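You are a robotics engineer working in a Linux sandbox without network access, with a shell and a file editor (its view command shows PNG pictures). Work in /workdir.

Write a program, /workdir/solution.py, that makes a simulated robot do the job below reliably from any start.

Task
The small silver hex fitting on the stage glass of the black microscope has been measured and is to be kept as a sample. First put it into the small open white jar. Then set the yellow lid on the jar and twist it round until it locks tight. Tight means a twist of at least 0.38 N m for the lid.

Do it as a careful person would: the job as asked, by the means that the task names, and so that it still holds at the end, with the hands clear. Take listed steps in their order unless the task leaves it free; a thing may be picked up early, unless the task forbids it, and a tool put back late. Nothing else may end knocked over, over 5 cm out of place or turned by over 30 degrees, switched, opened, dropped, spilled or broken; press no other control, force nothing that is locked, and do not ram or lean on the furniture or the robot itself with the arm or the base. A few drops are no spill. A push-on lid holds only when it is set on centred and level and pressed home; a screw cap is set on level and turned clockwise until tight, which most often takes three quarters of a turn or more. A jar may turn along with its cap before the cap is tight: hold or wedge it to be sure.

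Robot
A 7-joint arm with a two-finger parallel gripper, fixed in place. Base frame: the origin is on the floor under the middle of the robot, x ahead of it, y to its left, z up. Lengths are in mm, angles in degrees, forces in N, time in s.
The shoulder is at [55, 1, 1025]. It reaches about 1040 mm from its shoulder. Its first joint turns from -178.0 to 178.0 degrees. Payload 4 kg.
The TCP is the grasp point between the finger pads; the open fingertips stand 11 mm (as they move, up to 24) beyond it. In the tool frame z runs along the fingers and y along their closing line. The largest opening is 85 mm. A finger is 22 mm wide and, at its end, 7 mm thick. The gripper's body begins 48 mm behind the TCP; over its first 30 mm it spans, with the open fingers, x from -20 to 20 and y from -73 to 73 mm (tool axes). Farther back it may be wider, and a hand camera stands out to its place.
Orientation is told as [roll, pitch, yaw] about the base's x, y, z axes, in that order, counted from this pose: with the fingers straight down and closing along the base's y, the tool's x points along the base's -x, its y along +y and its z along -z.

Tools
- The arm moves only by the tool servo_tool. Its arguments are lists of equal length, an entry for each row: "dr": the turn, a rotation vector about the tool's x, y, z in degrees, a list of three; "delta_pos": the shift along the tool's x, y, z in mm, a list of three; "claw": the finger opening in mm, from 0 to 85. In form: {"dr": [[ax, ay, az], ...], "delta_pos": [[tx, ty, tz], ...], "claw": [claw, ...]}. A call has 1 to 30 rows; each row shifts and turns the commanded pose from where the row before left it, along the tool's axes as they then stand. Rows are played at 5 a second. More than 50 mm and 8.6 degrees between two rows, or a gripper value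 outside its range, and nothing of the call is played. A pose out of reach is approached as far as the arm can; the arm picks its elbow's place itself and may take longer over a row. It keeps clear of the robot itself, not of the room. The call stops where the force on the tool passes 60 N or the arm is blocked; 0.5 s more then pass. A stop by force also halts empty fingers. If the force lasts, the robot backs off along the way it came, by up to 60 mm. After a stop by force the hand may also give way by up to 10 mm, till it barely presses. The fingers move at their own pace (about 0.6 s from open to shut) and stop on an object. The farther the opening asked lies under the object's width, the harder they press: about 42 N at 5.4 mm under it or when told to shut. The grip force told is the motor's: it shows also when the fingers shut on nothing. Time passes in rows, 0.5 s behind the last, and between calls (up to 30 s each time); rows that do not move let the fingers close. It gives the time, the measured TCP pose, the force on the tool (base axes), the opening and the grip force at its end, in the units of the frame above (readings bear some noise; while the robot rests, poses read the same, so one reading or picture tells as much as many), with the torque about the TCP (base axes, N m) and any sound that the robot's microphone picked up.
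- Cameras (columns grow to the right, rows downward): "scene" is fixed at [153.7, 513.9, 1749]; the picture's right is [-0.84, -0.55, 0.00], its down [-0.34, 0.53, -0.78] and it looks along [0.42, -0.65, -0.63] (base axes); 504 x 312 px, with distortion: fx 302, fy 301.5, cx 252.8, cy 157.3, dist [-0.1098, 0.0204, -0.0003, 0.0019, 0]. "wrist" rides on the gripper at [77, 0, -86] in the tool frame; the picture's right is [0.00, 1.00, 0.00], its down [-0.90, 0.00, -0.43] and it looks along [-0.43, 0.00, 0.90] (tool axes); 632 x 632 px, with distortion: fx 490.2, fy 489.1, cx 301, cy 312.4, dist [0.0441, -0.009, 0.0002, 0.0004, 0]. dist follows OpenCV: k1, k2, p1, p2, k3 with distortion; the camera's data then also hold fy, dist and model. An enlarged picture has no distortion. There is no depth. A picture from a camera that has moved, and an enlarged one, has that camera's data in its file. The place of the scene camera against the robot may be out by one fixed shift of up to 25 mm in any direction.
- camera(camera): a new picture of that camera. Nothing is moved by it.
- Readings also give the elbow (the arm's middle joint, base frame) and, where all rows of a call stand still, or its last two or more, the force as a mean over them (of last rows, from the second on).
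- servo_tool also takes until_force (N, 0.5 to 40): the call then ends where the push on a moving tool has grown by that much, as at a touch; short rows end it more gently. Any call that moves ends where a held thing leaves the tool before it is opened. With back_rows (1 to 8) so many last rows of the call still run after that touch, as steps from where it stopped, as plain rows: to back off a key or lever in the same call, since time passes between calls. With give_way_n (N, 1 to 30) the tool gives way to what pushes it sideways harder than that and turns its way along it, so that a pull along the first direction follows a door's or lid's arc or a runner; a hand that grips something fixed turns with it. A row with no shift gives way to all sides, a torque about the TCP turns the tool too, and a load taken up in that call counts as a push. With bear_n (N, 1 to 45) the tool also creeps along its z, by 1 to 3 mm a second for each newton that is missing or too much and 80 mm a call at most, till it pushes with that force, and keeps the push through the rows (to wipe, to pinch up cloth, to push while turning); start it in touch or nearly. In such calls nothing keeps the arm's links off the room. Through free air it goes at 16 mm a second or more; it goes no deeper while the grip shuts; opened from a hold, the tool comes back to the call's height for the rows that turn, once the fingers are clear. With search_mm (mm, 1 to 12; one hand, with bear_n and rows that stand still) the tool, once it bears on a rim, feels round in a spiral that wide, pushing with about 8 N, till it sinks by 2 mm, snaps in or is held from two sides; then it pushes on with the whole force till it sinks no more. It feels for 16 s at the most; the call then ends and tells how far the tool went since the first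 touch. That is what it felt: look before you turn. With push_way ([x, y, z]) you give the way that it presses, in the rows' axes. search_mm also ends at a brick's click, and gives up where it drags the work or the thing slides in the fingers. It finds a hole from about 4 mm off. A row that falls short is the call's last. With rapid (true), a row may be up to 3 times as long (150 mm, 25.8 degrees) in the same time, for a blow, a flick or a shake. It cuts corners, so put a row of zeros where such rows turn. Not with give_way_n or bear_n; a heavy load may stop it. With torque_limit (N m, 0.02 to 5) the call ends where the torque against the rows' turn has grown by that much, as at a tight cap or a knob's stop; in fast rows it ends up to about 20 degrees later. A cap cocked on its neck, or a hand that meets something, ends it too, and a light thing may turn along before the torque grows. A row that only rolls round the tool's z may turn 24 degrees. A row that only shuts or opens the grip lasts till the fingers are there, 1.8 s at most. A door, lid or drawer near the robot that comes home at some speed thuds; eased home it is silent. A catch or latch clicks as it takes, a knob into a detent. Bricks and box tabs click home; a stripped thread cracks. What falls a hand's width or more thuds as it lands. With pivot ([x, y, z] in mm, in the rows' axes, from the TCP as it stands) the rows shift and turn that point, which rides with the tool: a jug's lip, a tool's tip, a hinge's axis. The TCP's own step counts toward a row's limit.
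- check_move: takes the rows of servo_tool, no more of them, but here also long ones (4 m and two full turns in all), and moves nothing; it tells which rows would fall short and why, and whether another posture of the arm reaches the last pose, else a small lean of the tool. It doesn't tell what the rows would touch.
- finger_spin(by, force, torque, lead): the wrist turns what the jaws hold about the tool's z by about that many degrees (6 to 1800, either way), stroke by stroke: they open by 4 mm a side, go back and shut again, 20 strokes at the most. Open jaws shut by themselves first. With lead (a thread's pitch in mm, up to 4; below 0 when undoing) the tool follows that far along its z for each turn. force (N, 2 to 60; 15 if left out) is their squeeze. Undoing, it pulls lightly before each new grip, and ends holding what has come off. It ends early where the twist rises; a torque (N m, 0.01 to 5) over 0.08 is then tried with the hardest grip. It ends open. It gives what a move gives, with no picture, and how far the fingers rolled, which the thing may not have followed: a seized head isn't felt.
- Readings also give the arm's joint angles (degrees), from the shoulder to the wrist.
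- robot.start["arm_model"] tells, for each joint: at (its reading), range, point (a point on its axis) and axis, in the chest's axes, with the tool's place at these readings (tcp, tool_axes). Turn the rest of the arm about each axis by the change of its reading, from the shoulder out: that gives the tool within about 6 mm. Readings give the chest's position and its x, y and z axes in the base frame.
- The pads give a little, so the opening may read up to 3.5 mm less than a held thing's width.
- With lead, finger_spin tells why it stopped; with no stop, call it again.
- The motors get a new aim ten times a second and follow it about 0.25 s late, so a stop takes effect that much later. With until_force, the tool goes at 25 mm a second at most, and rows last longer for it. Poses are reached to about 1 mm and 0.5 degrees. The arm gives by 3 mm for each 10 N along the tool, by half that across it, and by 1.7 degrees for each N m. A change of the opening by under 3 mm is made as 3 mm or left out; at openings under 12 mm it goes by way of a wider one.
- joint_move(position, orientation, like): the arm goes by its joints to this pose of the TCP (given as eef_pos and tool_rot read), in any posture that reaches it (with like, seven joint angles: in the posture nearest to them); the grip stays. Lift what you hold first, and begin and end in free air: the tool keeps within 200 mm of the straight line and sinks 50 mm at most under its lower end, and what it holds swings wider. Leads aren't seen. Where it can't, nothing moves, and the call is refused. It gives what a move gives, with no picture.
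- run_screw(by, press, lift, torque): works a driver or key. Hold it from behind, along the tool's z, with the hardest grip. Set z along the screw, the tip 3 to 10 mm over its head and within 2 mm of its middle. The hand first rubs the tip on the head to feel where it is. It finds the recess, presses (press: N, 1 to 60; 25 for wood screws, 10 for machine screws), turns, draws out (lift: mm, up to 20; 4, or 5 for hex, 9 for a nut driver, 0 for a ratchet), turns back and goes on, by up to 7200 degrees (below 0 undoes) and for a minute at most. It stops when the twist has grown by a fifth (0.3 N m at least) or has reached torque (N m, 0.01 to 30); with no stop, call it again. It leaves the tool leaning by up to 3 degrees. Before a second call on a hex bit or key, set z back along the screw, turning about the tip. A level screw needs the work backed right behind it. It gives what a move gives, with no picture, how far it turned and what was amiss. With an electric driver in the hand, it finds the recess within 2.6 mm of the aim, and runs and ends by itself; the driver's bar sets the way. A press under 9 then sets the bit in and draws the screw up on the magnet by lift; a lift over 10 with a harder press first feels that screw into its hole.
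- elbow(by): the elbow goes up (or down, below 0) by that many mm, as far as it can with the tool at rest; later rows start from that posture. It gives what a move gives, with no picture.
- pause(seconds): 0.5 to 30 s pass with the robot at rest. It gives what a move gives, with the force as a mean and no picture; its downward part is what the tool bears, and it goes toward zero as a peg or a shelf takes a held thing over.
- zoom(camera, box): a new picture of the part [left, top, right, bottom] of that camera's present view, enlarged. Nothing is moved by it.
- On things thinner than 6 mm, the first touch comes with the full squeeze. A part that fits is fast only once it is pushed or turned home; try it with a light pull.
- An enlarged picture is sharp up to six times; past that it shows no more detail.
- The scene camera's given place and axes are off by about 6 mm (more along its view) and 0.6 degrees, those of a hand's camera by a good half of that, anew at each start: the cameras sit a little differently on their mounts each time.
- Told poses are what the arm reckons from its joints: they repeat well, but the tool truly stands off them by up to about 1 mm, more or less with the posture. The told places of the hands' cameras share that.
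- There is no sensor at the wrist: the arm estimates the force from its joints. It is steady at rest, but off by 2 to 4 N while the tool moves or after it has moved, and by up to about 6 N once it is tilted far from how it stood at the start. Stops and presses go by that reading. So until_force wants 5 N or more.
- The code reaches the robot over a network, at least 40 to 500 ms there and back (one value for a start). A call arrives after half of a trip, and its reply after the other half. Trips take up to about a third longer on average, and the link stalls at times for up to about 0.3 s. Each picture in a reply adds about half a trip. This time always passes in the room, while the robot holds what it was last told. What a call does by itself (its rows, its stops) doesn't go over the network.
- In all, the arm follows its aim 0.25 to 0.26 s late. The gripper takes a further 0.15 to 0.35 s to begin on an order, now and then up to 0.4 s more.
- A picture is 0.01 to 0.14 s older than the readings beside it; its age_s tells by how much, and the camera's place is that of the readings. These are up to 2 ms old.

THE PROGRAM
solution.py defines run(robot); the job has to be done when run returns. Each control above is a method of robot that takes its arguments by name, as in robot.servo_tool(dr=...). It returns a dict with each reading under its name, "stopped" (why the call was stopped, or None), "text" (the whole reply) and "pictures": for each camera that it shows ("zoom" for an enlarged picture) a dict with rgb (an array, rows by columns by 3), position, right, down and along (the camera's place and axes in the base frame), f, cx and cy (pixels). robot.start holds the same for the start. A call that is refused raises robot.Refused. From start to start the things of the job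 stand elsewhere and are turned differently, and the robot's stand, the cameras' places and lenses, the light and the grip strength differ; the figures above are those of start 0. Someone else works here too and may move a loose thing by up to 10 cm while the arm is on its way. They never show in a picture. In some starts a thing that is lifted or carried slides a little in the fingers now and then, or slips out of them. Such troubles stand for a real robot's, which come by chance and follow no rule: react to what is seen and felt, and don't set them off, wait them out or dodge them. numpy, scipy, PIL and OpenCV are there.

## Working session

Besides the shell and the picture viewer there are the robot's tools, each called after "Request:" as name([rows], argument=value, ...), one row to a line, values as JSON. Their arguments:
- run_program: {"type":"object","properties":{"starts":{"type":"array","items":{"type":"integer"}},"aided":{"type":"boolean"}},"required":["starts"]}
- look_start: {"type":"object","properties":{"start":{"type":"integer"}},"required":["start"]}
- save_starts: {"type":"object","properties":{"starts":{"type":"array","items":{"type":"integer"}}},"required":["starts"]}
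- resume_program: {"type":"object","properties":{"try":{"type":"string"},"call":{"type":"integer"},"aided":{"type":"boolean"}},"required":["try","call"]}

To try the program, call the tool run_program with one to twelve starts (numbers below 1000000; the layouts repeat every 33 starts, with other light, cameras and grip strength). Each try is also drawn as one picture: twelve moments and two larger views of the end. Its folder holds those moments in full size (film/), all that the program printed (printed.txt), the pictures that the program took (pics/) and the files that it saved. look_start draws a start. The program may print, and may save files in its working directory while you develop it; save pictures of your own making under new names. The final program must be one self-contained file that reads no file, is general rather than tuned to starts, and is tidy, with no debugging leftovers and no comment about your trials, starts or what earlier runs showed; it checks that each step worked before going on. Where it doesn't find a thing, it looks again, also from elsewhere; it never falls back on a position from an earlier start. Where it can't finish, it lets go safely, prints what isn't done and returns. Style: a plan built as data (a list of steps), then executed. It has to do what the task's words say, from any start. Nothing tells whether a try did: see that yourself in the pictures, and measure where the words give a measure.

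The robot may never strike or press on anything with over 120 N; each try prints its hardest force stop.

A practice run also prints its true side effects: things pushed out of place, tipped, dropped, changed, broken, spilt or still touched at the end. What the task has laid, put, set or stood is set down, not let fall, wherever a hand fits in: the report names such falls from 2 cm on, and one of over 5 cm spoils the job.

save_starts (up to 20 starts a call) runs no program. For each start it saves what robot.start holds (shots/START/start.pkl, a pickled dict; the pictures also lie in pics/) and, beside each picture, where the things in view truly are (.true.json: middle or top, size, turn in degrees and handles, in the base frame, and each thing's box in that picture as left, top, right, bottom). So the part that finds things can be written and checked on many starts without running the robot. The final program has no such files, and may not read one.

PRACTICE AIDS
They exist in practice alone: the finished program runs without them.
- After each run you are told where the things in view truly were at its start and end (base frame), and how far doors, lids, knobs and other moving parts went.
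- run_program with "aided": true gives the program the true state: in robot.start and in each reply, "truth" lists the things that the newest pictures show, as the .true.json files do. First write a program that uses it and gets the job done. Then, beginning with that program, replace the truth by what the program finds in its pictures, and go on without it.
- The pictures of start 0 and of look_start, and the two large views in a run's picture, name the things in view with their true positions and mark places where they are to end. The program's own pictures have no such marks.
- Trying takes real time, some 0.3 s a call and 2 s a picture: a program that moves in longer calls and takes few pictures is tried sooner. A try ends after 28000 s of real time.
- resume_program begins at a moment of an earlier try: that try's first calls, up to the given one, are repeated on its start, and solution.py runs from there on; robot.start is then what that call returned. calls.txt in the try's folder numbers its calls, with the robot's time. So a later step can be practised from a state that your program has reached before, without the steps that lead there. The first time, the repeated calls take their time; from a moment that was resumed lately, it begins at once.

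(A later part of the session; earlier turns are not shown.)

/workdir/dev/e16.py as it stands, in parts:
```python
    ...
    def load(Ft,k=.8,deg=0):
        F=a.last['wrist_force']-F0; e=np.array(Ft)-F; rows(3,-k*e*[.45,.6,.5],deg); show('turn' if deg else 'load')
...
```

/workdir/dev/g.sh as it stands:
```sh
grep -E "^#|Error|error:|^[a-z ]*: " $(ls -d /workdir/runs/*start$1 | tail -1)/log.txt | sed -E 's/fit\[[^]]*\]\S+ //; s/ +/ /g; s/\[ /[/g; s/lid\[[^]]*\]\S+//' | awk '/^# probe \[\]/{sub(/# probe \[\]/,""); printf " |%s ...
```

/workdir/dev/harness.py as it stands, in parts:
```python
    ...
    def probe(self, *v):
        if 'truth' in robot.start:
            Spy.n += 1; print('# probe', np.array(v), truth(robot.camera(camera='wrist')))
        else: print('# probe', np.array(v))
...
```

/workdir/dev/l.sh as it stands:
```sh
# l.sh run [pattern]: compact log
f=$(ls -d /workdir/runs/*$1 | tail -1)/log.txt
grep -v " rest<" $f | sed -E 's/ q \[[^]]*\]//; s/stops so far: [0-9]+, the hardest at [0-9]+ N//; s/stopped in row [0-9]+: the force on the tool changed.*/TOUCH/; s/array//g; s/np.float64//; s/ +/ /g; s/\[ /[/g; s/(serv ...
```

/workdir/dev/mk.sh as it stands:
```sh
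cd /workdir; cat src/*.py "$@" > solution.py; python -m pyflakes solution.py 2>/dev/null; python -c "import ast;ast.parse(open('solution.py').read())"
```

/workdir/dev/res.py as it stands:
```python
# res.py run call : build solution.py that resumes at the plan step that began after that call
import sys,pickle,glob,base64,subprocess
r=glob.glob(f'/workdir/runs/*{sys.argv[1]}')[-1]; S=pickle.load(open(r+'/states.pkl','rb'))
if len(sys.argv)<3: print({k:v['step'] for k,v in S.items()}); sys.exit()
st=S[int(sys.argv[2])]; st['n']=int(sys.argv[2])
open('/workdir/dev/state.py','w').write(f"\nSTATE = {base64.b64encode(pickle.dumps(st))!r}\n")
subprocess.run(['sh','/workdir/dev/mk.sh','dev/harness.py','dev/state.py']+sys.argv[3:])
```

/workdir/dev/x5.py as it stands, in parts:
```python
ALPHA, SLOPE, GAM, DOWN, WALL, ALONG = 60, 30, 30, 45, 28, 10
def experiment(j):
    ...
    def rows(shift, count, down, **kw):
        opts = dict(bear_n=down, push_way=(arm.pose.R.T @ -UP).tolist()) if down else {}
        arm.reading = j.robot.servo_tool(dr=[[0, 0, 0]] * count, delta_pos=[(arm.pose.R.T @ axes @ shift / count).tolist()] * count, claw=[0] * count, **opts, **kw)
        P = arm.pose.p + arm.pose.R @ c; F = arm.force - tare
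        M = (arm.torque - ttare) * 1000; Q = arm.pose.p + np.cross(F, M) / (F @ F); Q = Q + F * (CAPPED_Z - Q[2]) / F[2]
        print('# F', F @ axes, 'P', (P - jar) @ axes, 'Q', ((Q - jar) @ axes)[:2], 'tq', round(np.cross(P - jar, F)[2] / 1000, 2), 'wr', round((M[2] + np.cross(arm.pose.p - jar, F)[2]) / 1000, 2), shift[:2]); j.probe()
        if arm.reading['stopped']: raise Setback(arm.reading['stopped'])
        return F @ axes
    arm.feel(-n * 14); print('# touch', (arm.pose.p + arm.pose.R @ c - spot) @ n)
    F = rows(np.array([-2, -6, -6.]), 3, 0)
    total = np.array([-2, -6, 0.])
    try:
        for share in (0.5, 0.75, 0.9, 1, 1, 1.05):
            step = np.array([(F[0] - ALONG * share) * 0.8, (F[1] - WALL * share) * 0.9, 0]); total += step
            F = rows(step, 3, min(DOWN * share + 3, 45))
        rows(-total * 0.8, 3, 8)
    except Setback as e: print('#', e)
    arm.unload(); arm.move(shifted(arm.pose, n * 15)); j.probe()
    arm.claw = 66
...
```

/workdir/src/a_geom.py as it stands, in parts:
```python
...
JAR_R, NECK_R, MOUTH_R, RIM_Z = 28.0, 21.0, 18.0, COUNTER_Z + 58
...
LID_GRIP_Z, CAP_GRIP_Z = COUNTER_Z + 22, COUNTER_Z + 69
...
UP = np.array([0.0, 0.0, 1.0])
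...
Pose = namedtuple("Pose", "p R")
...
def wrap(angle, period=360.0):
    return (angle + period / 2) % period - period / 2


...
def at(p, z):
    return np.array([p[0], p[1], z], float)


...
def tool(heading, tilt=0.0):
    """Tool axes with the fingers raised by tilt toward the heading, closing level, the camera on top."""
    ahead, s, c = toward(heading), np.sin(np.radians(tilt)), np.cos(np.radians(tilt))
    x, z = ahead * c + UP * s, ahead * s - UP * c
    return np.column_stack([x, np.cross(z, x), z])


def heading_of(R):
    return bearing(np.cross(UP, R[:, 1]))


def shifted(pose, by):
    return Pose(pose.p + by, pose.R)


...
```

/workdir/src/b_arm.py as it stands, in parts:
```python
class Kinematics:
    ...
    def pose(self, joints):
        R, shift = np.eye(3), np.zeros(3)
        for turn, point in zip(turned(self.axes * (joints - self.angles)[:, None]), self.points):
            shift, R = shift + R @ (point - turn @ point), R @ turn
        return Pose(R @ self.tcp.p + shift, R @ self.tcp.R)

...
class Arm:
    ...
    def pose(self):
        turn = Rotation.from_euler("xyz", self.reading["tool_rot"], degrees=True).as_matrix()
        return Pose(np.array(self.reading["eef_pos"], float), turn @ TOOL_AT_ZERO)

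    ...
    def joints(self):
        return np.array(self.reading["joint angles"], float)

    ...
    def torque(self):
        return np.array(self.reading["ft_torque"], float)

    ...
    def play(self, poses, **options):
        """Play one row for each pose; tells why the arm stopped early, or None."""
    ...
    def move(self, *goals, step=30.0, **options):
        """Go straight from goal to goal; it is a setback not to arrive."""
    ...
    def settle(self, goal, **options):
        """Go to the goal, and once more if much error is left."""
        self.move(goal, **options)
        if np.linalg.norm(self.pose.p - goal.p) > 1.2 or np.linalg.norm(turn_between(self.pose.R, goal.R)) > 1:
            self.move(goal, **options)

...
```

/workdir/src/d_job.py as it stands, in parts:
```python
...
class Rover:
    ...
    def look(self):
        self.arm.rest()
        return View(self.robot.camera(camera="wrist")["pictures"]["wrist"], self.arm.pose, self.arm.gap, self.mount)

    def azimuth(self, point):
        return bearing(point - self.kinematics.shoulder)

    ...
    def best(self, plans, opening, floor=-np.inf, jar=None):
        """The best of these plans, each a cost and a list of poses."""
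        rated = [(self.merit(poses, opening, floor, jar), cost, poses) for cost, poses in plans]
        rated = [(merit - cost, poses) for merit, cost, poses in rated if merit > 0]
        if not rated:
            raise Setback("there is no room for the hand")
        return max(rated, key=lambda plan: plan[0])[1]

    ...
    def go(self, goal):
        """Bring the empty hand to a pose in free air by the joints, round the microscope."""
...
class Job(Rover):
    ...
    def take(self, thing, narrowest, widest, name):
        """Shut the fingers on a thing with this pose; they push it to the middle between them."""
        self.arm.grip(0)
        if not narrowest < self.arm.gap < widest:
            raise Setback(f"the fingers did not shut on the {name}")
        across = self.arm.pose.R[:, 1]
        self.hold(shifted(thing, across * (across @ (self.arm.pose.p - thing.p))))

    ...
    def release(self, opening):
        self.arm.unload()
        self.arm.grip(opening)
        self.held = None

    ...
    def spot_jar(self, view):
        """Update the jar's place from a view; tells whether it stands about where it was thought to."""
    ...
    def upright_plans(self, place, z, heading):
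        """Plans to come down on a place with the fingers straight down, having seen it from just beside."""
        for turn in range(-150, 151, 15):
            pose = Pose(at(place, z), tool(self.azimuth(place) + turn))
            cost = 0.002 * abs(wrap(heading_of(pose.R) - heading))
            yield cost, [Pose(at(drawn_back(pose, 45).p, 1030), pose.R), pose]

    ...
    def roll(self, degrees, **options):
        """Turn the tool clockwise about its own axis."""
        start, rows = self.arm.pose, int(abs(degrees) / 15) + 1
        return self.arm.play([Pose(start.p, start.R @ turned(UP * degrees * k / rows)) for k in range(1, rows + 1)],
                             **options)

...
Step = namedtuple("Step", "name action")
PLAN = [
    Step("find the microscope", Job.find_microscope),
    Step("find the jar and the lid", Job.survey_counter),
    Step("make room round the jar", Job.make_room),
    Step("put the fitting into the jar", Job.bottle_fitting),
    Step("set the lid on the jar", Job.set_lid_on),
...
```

Request:
resume_program(try="runs/032_start0", call=96, aided=true)

```text
start 0: the program ran to its end; ended at 218 s after 45 calls; force stops 0; side effects: none; picture: runs/052_start0/film.png
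truly, at the start (base frame, mm): hex fitting middle [668.0, -235.0, 1155.0], turned 179.0 degrees; yellow-lidded specimen jar middle [479.0, 144.0, 943.0], turned 160.0 degrees; measuring microscope lamp dial middle [541.0, -90.0, 978.0], turned to 180.0 degrees (shut 0.0, open 180.0); lid middle [550.0, 220.0, 921.0], turned -90.0 degrees; measuring microscope stage middle [690.0, -201.0, 1114.0], slid to 0.0 (shut -20.0, open 20.0); measuring microscope cross slide middle [689.0, -200.0, 1062.0], slid to 0.0 (shut -20.0, open 20.0)
truly, at the end (base frame, mm): yellow-lidded specimen jar middle [482.0, 162.0, 943.0], turned 68.0 degrees; lid middle [482.0, 162.0, 969.0], turned -12.0 degrees; measuring microscope lamp dial middle [541.0, -90.0, 978.0], turned to 180.0 degrees (shut 0.0, open 180.0); third counter unit shallow drawer middle [630.0, 155.0, 766.0], slid to 0.0 (shut 0.0, open 394.0); micrometer case middle [650.0, 420.0, 926.0], turned -90.0 degrees; outside micrometer middle [650.0, 415.0, 935.0], turned -90.0 degrees; measuring microscope cross slide middle [689.0, -200.0, 1062.0], slid to 0.0 (shut -20.0, open 20.0); measuring microscope stage middle [690.0, -201.0, 1114.0], slid to 0.0 (shut -20.0, open 20.0); instrument case middle [850.0, 340.0, 927.0], turned -93.0 degrees; instrument case middle [900.0, 140.0, 944.0], turned -90.0 degrees
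truly, parts that move: measuring microscope lamp dial turns from 0 (shut) to 180 (open) degrees: 180 at the start, 180 to 180 on the way, 180 at the end; measuring microscope stage slides from -20 (shut) to 20 (open) mm: 0 at the start, 0 to 0 on the way, 0 at the end; measuring microscope cross slide slides from -20 (shut) to 20 (open) mm: 0 at the start, 0 to 0 on the way, 0 at the end; third counter unit shallow drawer slides from 0 (shut) to 394 (open) mm: 0 at the start, 0 to 0 on the way, 0 at the end
```

```bash
cd /workdir; sh dev/g.sh 0
```

```text
 | jar[480, 161, 943]y27t0  REL -159 | jar[483, 163, 943]y46t1  REL -58
# push 6 Fz 6.6 Tz [-6. 21. -10. 9. -4. 8. -10. 18. -16. 11. -12. -5.] mean 0.003 | jar[480, 161, 943]y64t0  REL -76
# push 40 Fz 41.0 Tz [0. 11. 4. 7. 1. 13. -17. 7. -2. 14. -9. 8.] mean 0.031 | jar[484, 163, 943]y67t0  REL -79 | jar[484, 163, 943]y67t0  REL -109 | jar[484, 164, 943]y68t0  REL -81
```

```bash
cd /workdir; cat dev/e14.py dev/e17.py dev/e11.py; cat dev/base.py | sed -n 60,96p
```

```text
def run(robot):
    a,jm,tr=setup(robot); a.claw=0; turn,rel,unload=extra(a,robot)
    unload(); c=rel(); a.grip(62)
    a.go([c[0],c[1],1060],tool(0,0)); a.go([c[0],c[1],1060],tool(-45,0)); R=tool(-45,68)
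    back=13
    g=np.array([c[0],c[1],971])-R[:,2]*back
    off=g-[c[0],c[1],968]
    a.go(g-R[:,2]*50,R); a.go(g,R); a.go(g,R); a.grip(0); a.look('w0'); rel(); print('# g',g)
    w=np.array([640,15,968.])+off
    a.go(g+[0,0,10],R); a.go(w+[0,30,10],R); a.go(w+[0,0,2],R); a.go(w+[0,0,2],R)
    a.go(w+[0,-30,2],R,step=1.5,until_force=6); print('# wall',a.p-off,a.last['wrist_force'])
    def show(n):
        r=a.last; print('#',n,(a.p-off).round(1),r['tool_rot'],'F',r['wrist_force'],'T',r['ft_torque'],r['finger_gap'],r['stopped'])
    way=unit([0,-.75,-.66])
    def bear(n,deg,N):
        a.note(robot.servo_tool(dr=[(a.R.T@[0,0,-deg/n]).tolist()]*n,delta_pos=[[0,0,0]]*n,claw=[0]*n,bear_n=N,push_way=(a.R.T@way).tolist(),pivot=(R.T@-off).tolist()))
    bear(8,0,20); show('20'); bear(8,0,45); show('45'); a.look('w1')
    for i in range(5):
        bear(3,5,45); show('turn'); a.look('w%d'%(i+2)); rel()
    unload(); show('unl'); unload(); show('unl')
    a.go(a.p+[0,10,8]); a.go(w+[0,30,10],R); a.go(g+[0,0,10],R); a.go(g,R); a.grip(62); rel()
def run(robot):
    a,jm,tr=setup(robot); a.claw=0; turn,rel,unload=extra(a,robot)
    c=rel()
    def un():
        for i in range(3): unload()
    turn(165,11,bear_n=10); print('# 10',a.last['wrist_force'],a.p); rel()
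    for N in (3,6,10,15,20,25,30,35,40,45):
        un(); a.grip(62); c=rel()
        j=a.last['joint angles'][6]
        if j<0:
            turn(-(100-j),20)
        R=a.R; h=np.degrees(np.arctan2(R[1,0],R[0,0]))
        a.go([c[0],c[1],982],tool(h,0)); a.grip(0)
        turn(0,5,bear_n=N)
        turn(72,12,bear_n=N); print('# N',N,a.last['wrist_force'],a.last['ft_torque'],a.p)
    un(); a.grip(62); rel()
def run(robot):
    a,jm,tr=setup(robot); a.claw=0; turn,rel,unload=extra(a,robot)
    unload(); c=rel(); a.grip(62)
    a.go([c[0],c[1],1080],tool(0,0))
    a.go([560,200,1060],tool(-60,40)); a.go([580,90,960],tool(-90,75)); a.look('w1')
    a.go([600,70,960],tool(-90,85)); a.look('w2'); a.go([540,50,1000],tool(-60,60)); a.look('w3'); a.go([560,200,1060],tool(-60,40))
    a.go([c[0],c[1],1080],tool(0,0))
    a.go([c[0],c[1],982],tool(0,0)); a.go([c[0],c[1],982],tool(0,0)); a.grip(0)
    def drag(name,x,y,z):
        a.go([a.p[0],a.p[1],max(a.p[2]+30,z+100)],tool(0,0)); a.go([x,y,a.p[2]],tool(0,0)); a.go([x,y,z+80],tool(0,0))
        a.go([x,y,z+45],tool(0,0),step=3,until_force=6); turn(0,7,bear_n=25); out=[]
        for d in (4,4,4,-4,-4,-4,-4,-4,4,4,4,4):
            r=robot.servo_tool(dr=[[0,0,0]],delta_pos=[[d,0,0]],claw=[0],bear_n=25); a.last=r; out.append((r['eef_pos'][0],round(r['wrist_force'][0]/r['wrist_force'][2],2)))
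        print('#',name,a.p,out); unload(); rel()
    a.go([500,150,1230],tool(0,0))
    drag('stage',620,-30,1140)
    a.go([500,150,1230],tool(0,0))
    drag('tray',610,335,925); a.look('w4')
    drag('counter',500,150,914); a.grip(62)
    h,t=np.radians([heading,tilt]); f=np.array([np.cos(h),np.sin(h),0]); up=np.array([0,0,1.])
    return frame(f*np.sin(t)-up*np.cos(t), f*np.cos(t)+up*np.sin(t))
from scipy.optimize import least_squares
class Kin:
    def __init__(s,st):
        m=st['arm_model']; s.at=np.array(m['at']); s.rng=np.array(m['range']); c=np.array(st['chest position'])
        s.pt=np.array(m['point'])+c; s.ax=np.array([unit(a) for a in m['axis']]); s.tcp=np.array(m['tcp'])+c; s.R=np.array(m['tool_axes']).T
    def fk(s,q):
        R=np.eye(3);t=np.zeros(3);pts=[]
        Rs=Rot.from_rotvec(s.ax*np.radians(np.asarray(q)-s.at)[:,None]).as_matrix()
        for Ri,p in zip(Rs,s.pt):
            pts.append(R@p+t); t=R@(p-Ri@p)+t; R=R@Ri
        return R@s.tcp+t,R@s.R,np.array(pts)
    def ik(s,p,R,q0):
        def res(q):
            a,B,_=s.fk(q); return np.r_[a-p,5*np.degrees(Rot.from_matrix(B@R.T).as_rotvec()),0.02*q[2],0.002*(q-q0)]
        r=least_squares(res,np.clip(q0,s.rng[:,0]+3,s.rng[:,1]-3),bounds=(s.rng[:,0]+2,s.rng[:,1]-2))
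        return r.x,np.linalg.norm(r.fun[:6])
def setup(robot):
    import sys; sys.stdout=open('log.txt','w',buffering=1)
    a=Arm(robot); k=Kin(robot.start) if 'arm_model' in robot.start else None
    def jm(p1,R1,q0=np.array([5,0,0,90,0,60,0.])):
        p1=np.asarray(p1,float); q=k.ik(p1,R1,q0)[0] if k else q0
        a.note(robot.joint_move(position=p1.tolist(),orientation=rpy_of(R1).tolist(),like=q.tolist()))
    def tr():
        r=robot.camera(camera='scene'); print([(t['name'][:3],t['centre'],t.get('yaw'),t.get('tilt'),t.get('foot_top_z'),t.get('now')) for t in r['truth'] if t['name'][:3] in('hex','yel','lid')]); return r
    return a,jm,tr
def extra(a,robot):
    def turn(d,n,dz=0,**kw):
        r=a.last=robot.servo_tool(dr=[[0,0,d/n]]*n,delta_pos=[[0,0,dz/n]]*n,claw=[a.claw]*n,**kw); return r
    def rel():
        r=robot.camera(camera='scene'); j=truth(r,'yellow-lidded specimen jar'); l=truth(r,'lid')
        if j and l: print('#   jar',j['centre'],j['yaw'],j['tilt'],'lid',l['centre'],l['yaw'],'rel',(l['yaw']-j['yaw']+180)%360-180); return np.array(l['centre'])
    def unload():
        F=a.R.T@a.last['wrist_force']
        if np.linalg.norm(F)>4: a.last=robot.servo_tool(dr=[[0,0,0]]*2,delta_pos=[(F*[.075,.075,.15]).tolist()]*2,claw=[a.claw]*2)
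    return turn,rel,unload
```

```bash
cd /workdir; for f in $(grep -l "^# N " runs/*/log.txt); do echo $f; grep "^#" $f | cut -c1-120; done; for f in $(grep -l "^# tray" runs/*/log.txt); do echo $f; grep -E "^# (stage|tray|counter)" $f | cut -c1-300; done;  for f in $(grep -l "^# turn" runs/*/log.txt); do echo $f; grep "^#" $f | cut -c1-150 | head -24; done
```

```text
runs/028_start0/log.txt
#   jar [515.0, 96.0, 943.0] 167.0 1 lid [515.0, 96.0, 971.0] -87.0 rel 106.0
# 10 [-2.4, -0.3, 10.0] [515.7  95.2 983.1]
#   jar [516.0, 96.0, 943.0] 152.0 0 lid [516.0, 96.0, 969.0] 108.0 rel -44.0
#   jar [515.0, 95.0, 943.0] 152.0 0 lid [515.0, 95.0, 969.0] 108.0 rel -44.0
# N 3 [-0.2, -1.5, 3.6] [0.08, -0.1, 0.05] [515.4  94.9 981.9]
#   jar [515.0, 94.0, 943.0] 80.0 0 lid [515.0, 94.0, 969.0] 36.0 rel -44.0
# N 6 [-0.1, -1.6, 6.4] [-0.07, 0.12, -0.06] [516.3  93.2 982.2]
#   jar [516.0, 94.0, 943.0] 9.0 0 lid [516.0, 94.0, 969.0] -36.0 rel -45.0
# N 10 [-0.3, -1.3, 9.0] [0.0, 0.2, 0.1] [516.8  93.7 980.7]
#   jar [519.0, 89.0, 943.0] 9.0 0 lid [519.0, 89.0, 968.0] -104.0 rel -113.0
# N 15 [0.0, -2.4, 15.2] [0.05, 0.07, 0.1] [520.9  88.  981. ]
#   jar [520.0, 89.0, 943.0] -38.0 0 lid [520.0, 88.0, 968.0] -176.0 rel -138.0
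# N 20 [-1.4, -3.4, 19.4] [0.02, 0.25, -0.03] [522.   86.9 982. ]
#   jar [521.0, 87.0, 943.0] -109.0 0 lid [521.0, 87.0, 968.0] 112.0 rel -139.0
# N 25 [1.0, -4.0, 24.3] [-0.07, 0.6, 0.05] [523.5  85.7 981.3]
#   jar [521.0, 87.0, 943.0] -180.0 0 lid [521.0, 87.0, 968.0] 40.0 rel -140.0
# N 30 [-1.8, -4.0, 30.3] [0.35, 0.26, -0.02] [524.7  87.  981.3]
#   jar [522.0, 86.0, 943.0] 110.0 0 lid [522.0, 86.0, 968.0] -31.0 rel -141.0
# N 35 [-1.3, -0.9, 34.6] [-0.39, -0.28, 0.01] [527.   85.9 981.7]
#   jar [525.0, 86.0, 943.0] 39.0 0 lid [525.0, 86.0, 968.0] -104.0 rel -143.0
# N 40 [0.2, -3.2, 40.3] [0.17, 0.09, 0.01] [529.8  85.9 979.8]
#   jar [522.0, 92.0, 943.0] -30.0 0 lid [522.0, 92.0, 968.0] -174.0 rel -144.0
# N 45 [1.2, -0.5, 45.2] [-0.15, -0.11, 0.25] [526.8  92.9 976. ]
#   jar [525.0, 91.0, 943.0] -98.0 0 lid [525.0, 91.0, 968.0] 117.0 rel -145.0
runs/016_start0/log.txt
# stage [ 587.9   23.2 1207.6] [(585.0, -0.33), (588.6, -0.29), (592.3, -0.24), (591.6, 0.1), (589.3, 0.25), (585.6, 0.27), (582.3, 0.44), (578.3, 0.27), (578.5, -0.01), (580.5, -0.2), (584.8, -0.24), (587.9, -0.19)]
# tray [617.7 336.8 992.7] [(613.9, -0.23), (617.8, -0.23), (621.3, -0.2), (620.5, 0.0), (616.5, -0.01), (613.5, 0.04), (612.2, 0.29), (609.1, 0.28), (609.5, 0.02), (610.3, -0.13), (614.6, -0.21), (617.7, -0.21)]
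# counter [508.  151.  980.7] [(503.7, -0.22), (506.7, -0.22), (510.8, -0.23), (510.3, 0.05), (509.6, 0.25), (506.0, 0.22), (503.2, 0.25), (498.5, 0.24), (499.0, 0.02), (499.8, -0.2), (503.1, -0.26), (508.0, -0.22)]
runs/015_start0/log.txt
#   jar [472.0, 156.0, 943.0] 112.0 0 lid 121.0 rel 9.0
# drag 4 [472.4, 155.2, 981.7] [-3.5, 2.5, 25.5] [0.03, -0.03, -0.12]
# drag 4 [472.6, 153.5, 981.8] [-2.4, 6.5, 23.8] [0.02, -0.07, -0.06]
# drag 4 [473.4, 149.3, 981.8] [-2.0, 6.2, 23.8] [0.08, -0.15, -0.13]
# drag -4 [473.4, 149.6, 981.7] [-1.4, 1.6, 26.1] [-0.06, -0.09, -0.09]
# drag -4 [473.6, 150.2, 981.6] [-0.7, -4.5, 26.1] [0.0, -0.04, -0.1]
# drag -4 [474.0, 153.0, 981.7] [-1.4, -6.4, 25.7] [0.02, -0.23, -0.05]
# drag -4 [474.1, 156.5, 981.5] [-1.4, -7.1, 23.7] [-0.11, -0.33, 0.04]
# drag -4 [474.5, 160.3, 981.6] [-1.6, -6.6, 25.2] [-0.23, -0.15, 0.04]
# drag -4 [474.4, 165.3, 981.6] [0.9, -5.7, 24.6] [-0.18, 0.06, 0.0]
# drag 4 [474.4, 165.0, 981.6] [-0.1, -1.0, 24.3] [0.09, -0.02, -0.02]
# drag 4 [474.5, 164.1, 981.9] [0.5, 3.0, 23.6] [0.36, -0.05, -0.05]
# drag 4 [474.1, 161.0, 981.8] [0.9, 6.3, 25.6] [0.13, 0.08, -0.16]
# drag 4 [474.0, 157.5, 981.8] [1.1, 6.1, 25.3] [0.22, 0.26, -0.23]
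#   jar [473.0, 153.0, 943.0] 112.0 0 lid 121.0 rel 9.0
# touch [472.9, 153.2, 999.6] [-0.8, -1.7, 2.2]
# load [473.3, 153.2, 999.1] [-2.8, -2.1, 15.6] 30.4 None
# load [473.5, 152.9, 998.8] [-3.0, -1.9, 22.9] 30.8 None
# load [473.9, 152.8, 998.7] [-3.6, -2.2, 26.4] 30.8 None
# turn [475.4, 153.5, 998.8] [-0.8, 0.5, 156.3] [-1.7, -1.7, 24.1] [-0.13, -0.13, 0.05] 30.8 None
#   jar [476.0, 154.0, 943.0] 89.0 0 lid 97.0 rel 8.0
# load [475.5, 153.7, 998.8] [-2.0, -1.7, 36.6] 29.7 None
# load [475.8, 153.8, 998.8] [-3.1, -2.4, 41.4] 29.7 None
# load [476.3, 153.8, 998.5] [-3.3, -2.6, 43.1] 29.7 None
runs/020_start0/log.txt
#   jar [472.0, 155.0, 943.0] 112.0 0 lid [472.0, 156.0, 968.0] 121.0 rel 9.0
#   jar [473.0, 156.0, 943.0] 112.0 0 lid [473.0, 156.0, 968.0] 121.0 rel 9.0
# g [463.47696612 164.52303388 975.86988571]
# wall [640.72303388   8.07696612 970.33011429] [1.2, 0.7, -1.6]
# 20 [640.8   7.7 968.1] [-0.4, 68.6, 135.2] F [-1.5, 13.7, 13.8] T [-0.13, 0.3, -0.47] 47.1 None
# 45 [640.6   7.5 967.7] [-1.0, 69.4, 135.1] F [-4.4, 27.7, 33.7] T [-0.53, 0.29, -0.54] 47.1 None
# turn [643.4   7.3 967.5] [-0.9, 69.0, 130.7] F [-1.7, 25.8, 34.1] T [-0.81, 0.27, -0.35] 47.1 None
#   jar [644.0, 7.0, 942.0] 109.0 0 lid [644.0, 7.0, 968.0] 118.0 rel 9.0
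# turn [646.3   6.8 967.5] [-1.3, 69.1, 125.5] F [0.6, 25.2, 34.6] T [-0.82, 0.38, 0.09] 47.1 None
#   jar [646.0, 5.0, 942.0] 104.0 0 lid [646.0, 5.0, 968.0] 113.0 rel 9.0
# turn [648.2   6.5 967.2] [-4.0, 69.1, 118.7] F [3.5, 26.0, 37.4] T [-0.53, 0.05, 0.3] 47.1 None
#   jar [647.0, 5.0, 942.0] 102.0 1 lid [647.0, 5.0, 968.0] 109.0 rel 7.0
# turn [649.5   6.5 966.9] [-4.5, 69.0, 113.5] F [3.6, 27.6, 36.9] T [-0.54, 0.09, 0.25] 47.1 None
#   jar [648.0, 5.0, 943.0] 100.0 2 lid [648.0, 4.0, 968.0] 104.0 rel 4.0
# turn [650.9   6.6 966.8] [-5.1, 69.1, 108.0] F [5.7, 25.8, 36.4] T [-0.23, 0.21, 0.28] 47.1 None
#   jar [648.0, 5.0, 943.0] 98.0 3 lid [648.0, 4.0, 968.0] 100.0 rel 2.0
# unl [650.8   6.9 966.9] [-4.2, 69.1, 108.3] F [9.6, 16.1, 25.2] T [-0.14, 0.02, 0.24] 47.1 None
# unl [650.4   7.  967.1] [-3.7, 69.0, 108.4] F [10.5, 10.7, 16.3] T [-0.09, -0.05, 0.24] 47.1 None
#   jar [473.0, 156.0, 943.0] 121.0 0 lid [473.0, 156.0, 968.0] 123.0 rel 2.0
runs/021_start0/log.txt
#   jar [472.0, 155.0, 943.0] 112.0 0 lid [472.0, 156.0, 968.0] 121.0 rel 9.0
#   jar [473.0, 156.0, 943.0] 112.0 0 lid [473.0, 156.0, 968.0] 121.0 rel 9.0
# g [463.54368117 166.07784835 975.28828201]
# tare [ 1.55 -0.51 -1.94]
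# wall [640.15631883   6.42215165 969.91171799] [1.0, 0.8, -2.4]
# load [640.6   6.1 968.5] [-1.4, 69.9, 128.8] F [-0.8  2.9  0.1] T [-0.11, 0.35, -0.01] 47.1 None
# load [641.1   6.  968.2] [-1.4, 70.0, 128.8] F [-3.8  7.1  6.6] T [-0.19, 0.43, -0.1] 47.1 None
# load [641.7   6.  967.9] [-1.7, 70.1, 128.6] F [-8.2 14.1 13.6] T [-0.27, 0.49, -0.27] 47.1 None
# load [642.3   6.  967.7] [-1.5, 70.3, 128.8] F [-12.5  19.3  20. ] T [-0.29, 0.44, -0.43] 47.1 None
# load [642.7   5.9 967.6] [-1.7, 70.5, 128.7] F [-13.6  23.5  23.8] T [-0.42, 0.39, -0.48] 47.1 None
#   jar [644.0, 6.0, 943.0] 113.0 0 lid [644.0, 5.0, 968.0] 122.0 rel 9.0
# turn [645.7   4.6 968.1] [-3.3, 70.1, 122.1] F [-7.6 20.4 22.2] T [0.08, 0.39, -0.01] 47.1 None
#   jar [647.0, 5.0, 943.0] 108.0 2 lid [647.0, 4.0, 968.0] 117.0 rel 9.0
# load [646.2   4.6 968.1] [-3.6, 70.3, 121.9] F [-9.  24.2 26. ] T [0.0, 0.34, -0.09] 47.1 None
# turn [648.4   4.4 968.2] [-4.4, 70.5, 116.0] F [-2.6 22.  25.1] T [-0.11, 0.28, 0.35] 47.1 None
#   jar [650.0, 5.0, 943.0] 103.0 3 lid [650.0, 4.0, 968.0] 112.0 rel 9.0
# load [648.6   4.3 968.2] [-4.4, 70.5, 116.0] F [-4.8 26.1 27.5] T [-0.14, 0.3, 0.28] 47.1 None
# turn [650.1   4.2 968.2] [-4.8, 70.5, 109.9] F [ 2.9 26.1 25.1] T [-0.09, 0.14, 0.28] 47.1 None
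#   jar [651.0, 5.0, 943.0] 100.0 3 lid [651.0, 4.0, 968.0] 106.0 rel 6.0
# load [650.1   4.2 968.2] [-4.8, 70.5, 109.9] F [ 1.2 28.8 27.2] T [-0.09, 0.17, 0.23] 47.1 None
# turn [651.1   4.4 968.2] [-5.1, 70.7, 103.9] F [ 4.4 29.4 28.4] T [-0.03, 0.13, 0.08] 47.1 None
#   jar [652.0, 5.0, 943.0] 96.0 4 lid [652.0, 4.0, 969.0] 101.0 rel 5.0
# load [650.6   4.3 968.3] [-5.3, 70.7, 103.6] F [ 2.  31.6 28.9] T [-0.03, 0.21, 0.01] 47.1 None
# turn [651.5   4.1 968.6] [-5.7, 70.6, 97.5] F [ 8.4 33.  28.2] T [-0.11, 0.31, 0.03] 47.1 None
runs/022_start0/log.txt
#   jar [473.0, 155.0, 943.0] 112.0 0 lid [473.0, 156.0, 968.0] 121.0 rel 9.0
#   jar [474.0, 156.0, 943.0] 113.0 0 lid [474.0, 156.0, 968.0] 121.0 rel 8.0
# g [464.54368117 166.07784835 975.28828201]
# tare [ 0.4  -0.93 -1.71]
# wall [640.15631883   5.82215165 969.01171799] [0.2, 0.4, -0.9]
# load [640.1   5.7 968.1] [-0.1, 69.9, 130.1] F [0.8 8.3 6.9] T [-0.13, 0.31, -0.19] 47.1 None
# load [639.9   5.6 968. ] [-0.8, 70.3, 129.9] F [ 1.5 15.1 17.3] T [-0.27, 0.29, -0.11] 47.1 None
# load [639.7   5.9 967.9] [-1.4, 70.6, 130.1] F [ 2.9 26.1 29.4] T [-0.45, 0.26, -0.14] 47.1 None
# load [639.4   6.  967.9] [-1.6, 70.8, 130.3] F [ 6.2 30.  33.4] T [-0.56, 0.28, -0.04] 47.1 None
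# load [639.1   6.  967.9] [-1.7, 70.8, 130.5] F [ 8.2 31.7 33.5] T [-0.57, 0.27, -0.01] 47.1 None
#   jar [641.0, 6.0, 943.0] 115.0 1 lid [640.0, 6.0, 968.0] 124.0 rel 9.0
# turn [639.3   4.9 968. ] [-3.8, 70.8, 124.2] F [14.1 31.  33.8] T [-0.37, 0.08, 0.1] 47.1 None
#   jar [641.0, 5.0, 943.0] 112.0 1 lid [640.0, 5.0, 968.0] 119.0 rel 7.0
# turn [638.7   4.  968.2] [-7.5, 70.3, 115.8] F [ 9.4 31.5 35.9] T [-0.03, -0.21, 0.4] 47.1 None
#   jar [640.0, 5.0, 943.0] 109.0 3 lid [640.0, 4.0, 968.0] 115.0 rel 6.0
# turn [639.1   3.8 968. ] [-6.9, 70.4, 112.0] F [12.4 32.9 32.7] T [0.02, -0.32, 0.44] 47.1 None
#   jar [640.0, 5.0, 943.0] 106.0 3 lid [640.0, 4.0, 968.0] 111.0 rel 5.0
# turn [638.5   3.8 967.9] [-7.4, 70.8, 106.7] F [12.6 35.3 36. ] T [-0.03, -0.07, 0.57] 47.1 None
#   jar [640.0, 5.0, 943.0] 105.0 3 lid [639.0, 4.0, 968.0] 106.0 rel 1.0
# turn [638.2   3.6 967.4] [-5.8, 70.9, 103.2] F [12.5 34.6 32.1] T [-0.24, -0.07, 0.64] 46.7 None
#   jar [639.0, 5.0, 943.0] 103.0 3 lid [639.0, 4.0, 968.0] 102.0 rel -1.0
# turn [638.1   1.5 966. ] [-4.7, 70.9, 99.0] F [12.9 34.4 32.8] T [-0.36, 0.21, 0.22] 46.7 None
#   jar [638.0, 5.0, 943.0] 103.0 4 lid [638.0, 4.0, 969.0] 101.0 rel -2.0
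# turn [ 6.373e+02 -1.000e-01  9.650e+02] [-5.1, 71.4, 93.3] F [14.3 33.7 30.1] T [-0.56, 0.29, 0.2] 46.7 None
```

```bash
cd /workdir; cat > dev/x8.py <<'E'

def experiment(j):
    arm = j.arm
    arm.claw = 62
    sight, grasp = j.best(j.upright_plans(j.jar, CAP_GRIP_Z, j.azimuth(j.jar)), 62)
    j.go(sight); j.spot_jar(j.look())
    arm.move(Pose(at(j.jar, 1010), grasp.R))
    def regrip():
        j.roll(-(150 - arm.joints[6]))
        arm.settle(Pose(at(j.jar, CAP_GRIP_Z), tool(heading_of(arm.pose.R))))
        j.take(Pose(j.jar, np.eye(3)), 43, 50, "lid")
    regrip(); j.probe()
    for push, limits in ((43, (0.6, 0.5, 0.45, 0.4, 0.36, 0.32, 0.28, 0.24, 0.2)), (10, (0.3, 0.24, 0.2, 0.16, 0.12, 0.09, 0.06))):
        for limit in limits:
            if arm.joints[6] < -100:
                j.jar = at(arm.pose.p, RIM_Z); j.release(62); regrip()
            arm.play([arm.pose] * 8, bear_n=push); t0, h0 = arm.torque[2], heading_of(arm.pose.R)
            s = j.roll(44, bear_n=push, torque_limit=limit)
            print('# push', push, 'limit', limit, 'Tz', t0, arm.torque[2], 'turned', round(wrap(h0 - heading_of(arm.pose.R))), (s or '')[:110])
        j.probe()
    j.release(62); arm.move(shifted(arm.pose, UP * 70))
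PLAN[:] = [Step("wedge the jar", experiment)]
ATTEMPTS = 1
E
python dev/res.py 032_start0 96 dev/x8.py
```

```text
(no output)
```

Request:
resume_program(try="runs/032_start0", call=96, aided=true)

```text
start 0: the program ran to its end; ended at 249 s after 51 calls; force stops 0; side effects: none; picture: runs/053_start0/film.png
truly, at the start (base frame, mm): hex fitting middle [668.0, -235.0, 1155.0], turned 179.0 degrees; yellow-lidded specimen jar middle [479.0, 144.0, 943.0], turned 160.0 degrees; measuring microscope lamp dial middle [541.0, -90.0, 978.0], turned to 180.0 degrees (shut 0.0, open 180.0); lid middle [550.0, 220.0, 921.0], turned -90.0 degrees; measuring microscope stage middle [690.0, -201.0, 1114.0], slid to 0.0 (shut -20.0, open 20.0); measuring microscope cross slide middle [689.0, -200.0, 1062.0], slid to 0.0 (shut -20.0, open 20.0)
truly, at the end (base frame, mm): yellow-lidded specimen jar middle [509.0, 170.0, 943.0], turned -100.0 degrees; lid middle [509.0, 170.0, 968.0], turned 94.0 degrees; measuring microscope lamp dial middle [541.0, -90.0, 978.0], turned to 180.0 degrees (shut 0.0, open 180.0); third counter unit shallow drawer middle [630.0, 155.0, 766.0], slid to 0.0 (shut 0.0, open 394.0); micrometer case middle [650.0, 420.0, 926.0], turned -90.0 degrees; outside micrometer middle [650.0, 415.0, 935.0], turned -90.0 degrees; instrument case middle [850.0, 340.0, 927.0], turned -93.0 degrees; instrument case middle [900.0, 140.0, 944.0], turned -90.0 degrees; measuring microscope cross slide middle [689.0, -200.0, 1062.0], slid to 0.0 (shut -20.0, open 20.0); measuring microscope stage middle [690.0, -201.0, 1114.0], slid to 0.0 (shut -20.0, open 20.0)
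truly, parts that move: measuring microscope lamp dial turns from 0 (shut) to 180 (open) degrees: 180 at the start, 180 to 180 on the way, 180 at the end; measuring microscope stage slides from -20 (shut) to 20 (open) mm: 0 at the start, 0 to 0 on the way, 0 at the end; measuring microscope cross slide slides from -20 (shut) to 20 (open) mm: 0 at the start, 0 to 0 on the way, 0 at the end; third counter unit shallow drawer slides from 0 (shut) to 394 (open) mm: 0 at the start, 0 to 0 on the way, 0 at the end
```

```bash
cd /workdir; sh dev/g.sh 0
```

```text
 | jar[479, 161, 943]y27t0  REL -160
# push 43 limit 0.6 Tz 0.04 0.13 turned 43 
# push 43 limit 0.5 Tz -0.02 0.06 turned 44 
# push 43 limit 0.45 Tz -0.07 0.08 turned 44 
# push 43 limit 0.4 Tz -0.06 0.1 turned 8 stopped in row 2: the torque grew by the amount asked; the commanded pose is now the measured one
# push 43 limit 0.36 Tz 0.11 0.19 turned 44 
# push 43 limit 0.32 Tz 0.06 0.12 turned 25 stopped in row 2: the torque grew by the amount asked; the commanded pose is now the measured one
# push 43 limit 0.28 Tz 0.1 0.21 turned 44 
# push 43 limit 0.24 Tz -0.11 0.01 turned 14 stopped in row 2: the torque grew by the amount asked; the commanded pose is now the measured one
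# push 43 limit 0.2 Tz 0.05 0.0 turned 2 stopped in row 1: the torque grew by the amount asked; the commanded pose is now the measured one | jar[504, 174, 943]y126t0  REL -166
# push 10 limit 0.3 Tz 0.0 0.09 turned 44 
# push 10 limit 0.24 Tz 0.01 -0.02 turned 44 
# push 10 limit 0.2 Tz -0.03 0.05 turned 44 
# push 10 limit 0.16 Tz 0.05 0.02 turned 44 
# push 10 limit 0.12 Tz 0.02 -0.06 turned 44 
# push 10 limit 0.09 Tz -0.08 -0.06 turned 5 stopped in row 2: the torque grew by the amount asked; the commanded pose is now the measured one
# push 10 limit 0.06 Tz -0.06 0.02 turned 3 stopped in row 1: the torque grew by the amount asked; the commanded pose is now the measured one | jar[508, 170, 944]y-102t3  REL -166
```

```bash
cd /workdir; python - <<'E'
s=open('dev/x5.py').read()
s=s.replace("""        for share in (0.5, 0.75, 0.9, 1, 1, 1.05):
            step = np.array([(F[0] - ALONG * share) * 0.8, (F[1] - WALL * share) * 0.9, 0]); total += step
            F = rows(step, 3, min(DOWN * share + 3, 45))
""","""        for fx, fy, fz in SEQ:
            step = np.array([(F[0] - fx) * 1.0, (F[1] - fy) * 0.9, 0]); total += step
            F = rows(step, 3, fz)
""")
s=s.replace("def experiment","SEQ = [(5,13,26),(8,19,38),(8,23,45),(5,23,45),(2,23,45),(-1,23,45),(-4,22,45)]\ndef experiment")
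open('dev/x5.py','w').write(s)
E
python dev/res.py 045_start4 120 dev/x5.py
```

```text
(no output)
```

Request:
resume_program(try="runs/045_start4", call=120, aided=true)

```text
start 4: the program ran to its end; ended at 283 s after 31 calls; force stops 0; side effects: none; picture: runs/054_start4/film.png
truly, at the start (base frame, mm): hex fitting middle [743.0, -209.0, 1155.0], turned -68.0 degrees; yellow-lidded specimen jar middle [738.0, 131.0, 943.0], turned -35.0 degrees; measuring microscope lamp dial middle [591.0, -140.0, 978.0], turned to 180.0 degrees (shut 0.0, open 180.0); lid middle [550.0, 256.0, 921.0], turned -90.0 degrees
truly, at the end (base frame, mm): lid middle [659.0, -44.0, 968.0], turned -149.0 degrees; measuring microscope lamp dial middle [591.0, -140.0, 978.0], turned to 180.0 degrees (shut 0.0, open 180.0); measuring microscope cross slide middle [739.0, -250.0, 1062.0], slid to 0.0 (shut -20.0, open 20.0); measuring microscope stage middle [740.0, -251.0, 1114.0], slid to 0.0 (shut -20.0, open 20.0); third counter unit shallow drawer middle [680.0, 105.0, 766.0], slid to 0.0 (shut 0.0, open 394.0); instrument case middle [900.0, 176.0, 944.0], turned -90.0 degrees; measuring microscope front feed screw middle [574.0, -313.0, 1062.0], turned to 0.0 degrees (shut -3600.0, open 3600.0); fourth counter unit shallow drawer middle [680.0, -360.0, 765.0], slid to 0.0 (shut 0.0, open 394.0); instrument case middle [850.0, 376.0, 927.0], turned -93.0 degrees
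truly, parts that move: measuring microscope lamp dial turns from 0 (shut) to 180 (open) degrees: 180 at the start, 180 to 180 on the way, 180 at the end; third counter unit shallow drawer slides from 0 (shut) to 394 (open) mm: 0 at the start, 0 to 0 on the way, 0 at the end; measuring microscope cross slide slides from -20 (shut) to 20 (open) mm: 0 at the start, 0 to 0 on the way, 0 at the end; measuring microscope stage slides from -20 (shut) to 20 (open) mm: 0 at the start, 0 to 0 on the way, 0 at the end; measuring microscope front feed screw turns from -3600 (shut) to 3600 (open) degrees: 0 at the start, 0 to 0 on the way, 0 at the end; fourth counter unit shallow drawer slides from 0 (shut) to 394 (open) mm: 0 at the start, 0 to 0 on the way, 0 at the end
```

```bash
cd /workdir; sh dev/g.sh 4
```

```text
# merit 1 1 z [0.8 -0.5 -0.2] jar [659.5 -43.8 976. ] [-78.5 207.5 976. ] yaw 0.0
# touch -0.700609195301588
# F [1.9 5.5 8.3] P [19.5 9.8 -0.8] Q [8.7 -8.4] tq 0.09 wr -0.01 [-2. -6.] | jar[660, -45, 943]y-106t1  REL -28
# F [4.5 12.9 24.5] P [20. 9. -1.3] Q [20.2 5.3] tq 0.22 wr 0.13 [-3.1 -6.8] | jar[659, -45, 943]y-107t1  REL -28
# F [7.1 17.8 38.7] P [19.5 8.4 -1.5] Q [17.1 9. ] tq 0.29 wr 0.23 [-3.5 -5.5] | jar[659, -45, 942]y-107t1  REL -29
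# F [8.2 21.2 46.7] P [19.3 7.5 -2. ] Q [18.8 8.8] tq 0.35 wr 0.28 [-0.9 -4.7] | jar[658, -45, 942]y-107t1  REL -31
# F [5.4 21. 45.9] P [22.1 5.1 -1.8] Q [19.8 7.6] tq 0.44 wr 0.36 [3.2 -1.6] | jar[659, -45, 943]y-110t2  REL -34
# F [1.7 21.2 47.4] P [24.1 4. -1.8] Q [18.2 9. ] tq 0.5 wr 0.2 [3.4 -1.8] | jar[660, -45, 943]y-112t4  REL -34
# F [0.5 23.3 47.8] P [25.1 4.2 -1.7] Q [16. 10.6] tq 0.58 wr 0.12 [2.7 -1.6] | jar[660, -44, 943]y-113t4  REL -34
# F [-4.4 22.1 48.5] P [27.4 3.9 -1.9] Q [14.6 12.6] tq 0.62 wr 0.02 [4.5 1.1] | jar[661, -44, 944]y-114t6  REL -34
# F [1.7 -0.5 14. ] P [23.1 5.9 -1.5] Q [31. 12.9] tq -0.02 wr 0.07 [-3.6 21.6] | jar[659, -43, 943]y-114t1  REL -34 | jar[659, -44, 943]y-114t0  REL -35
```

```bash
cd /workdir; sh dev/l.sh 054_start4 "probe|rows" 200 | sed 's/fit\[[^]]*\]\S* //; s/rows<experiment<action//'; python - <<'E'
import pickle
p,T=pickle.load(open('/workdir/runs/054_start4/pics.pkl','rb'))
for n in ('lid','yellow-lidded specimen jar'): print(T[n])
E
ls runs/054_start4/pics | tail -4
```

```text
130 t264  [676.3 -26.5 987. ] h-26.3 t76.0 r24.5 F [4.5 3.5 6. ] Tz 0.02 g 0.0 10.9 
# probe [] jar[660, -45, 943]y-106t1 lid[660, -45, 968]y-134t1 REL -28
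132 t266  [676.5 -27.3 986.4] h-26.4 t77.2 r23.9 F [7.1 10.9 22.2] Tz 0.07 g 0.0 10.9 
# probe [] jar[659, -45, 943]y-107t1 lid[660, -45, 968]y-135t1 REL -28
134 t268  [675.7 -27.9 986.1] h-26.6 t78.1 r23.4 F [9.7 15.8 36.4] Tz 0.14 g 0.0 11.3 
# probe [] jar[659, -45, 942]y-107t1 lid[659, -45, 968]y-136t1 REL -29
136 t270  [675.3 -28.9 985.6] h-26.5 t78.6 r23.0 F [10.8 19.2 44.4] Tz 0.15 g 0.0 11.1 
# probe [] jar[658, -45, 942]y-107t1 lid[659, -45, 968]y-138t1 REL -31
138 t272  [678.2 -31.3 985.8] h-26.5 t78.4 r23.0 F [8. 19. 43.6] Tz 0.12 g 0.0 11.4 
# probe [] jar[659, -45, 943]y-110t2 lid[660, -45, 968]y-144t3 REL -34
140 t273  [680.3 -32.4 985.9] h-26.7 t77.9 r23.0 F [4.3 19.2 45.1] Tz -0.14 g 0.0 10.7 
# probe [] jar[660, -45, 943]y-112t4 lid[661, -45, 968]y-146t4 REL -34
142 t275  [681.4 -32.2 986. ] h-26.8 t77.7 r23.0 F [3.1 21.3 45.5] Tz -0.3 g 0.0 10.8 
# probe [] jar[660, -44, 943]y-113t4 lid[662, -45, 969]y-147t5 REL -34
144 t277  [683.8 -32.6 985.9] h-26.7 t77.0 r22.9 F [-1.8 20.1 46.2] Tz -0.48 g 0.0 10.5 
# probe [] jar[661, -44, 944]y-114t6 lid[664, -45, 969]y-148t6 REL -34
146 t279  [679.9 -30.3 986.2] h-27.0 t76.5 r24.5 F [4.3 -2.5 11.7] Tz 0.19 g 0.0 11.0 
# probe [] jar[659, -43, 943]y-114t1 lid[660, -43, 968]y-148t1 REL -34
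# probe [] jar[659, -44, 943]y-114t0 lid[659, -44, 968]y-149t0 REL -35
{'name': 'lid', 'centre': [660.0, -43.0, 968.0], 'size': [47.0, 47.0, 15.0], 'yaw': -133.0, 'tilt': 0, 'foot_top_z': [961.0, 976.0]}
{'name': 'yellow-lidded specimen jar', 'centre': [660.0, -43.0, 943.0], 'size': [56.0, 56.0, 58.0], 'yaw': -106.0, 'tilt': 0, 'foot_top_z': [914.0, 972.0]}
178_wrist.json
178_wrist.png
182_wrist.json
182_wrist.png
```

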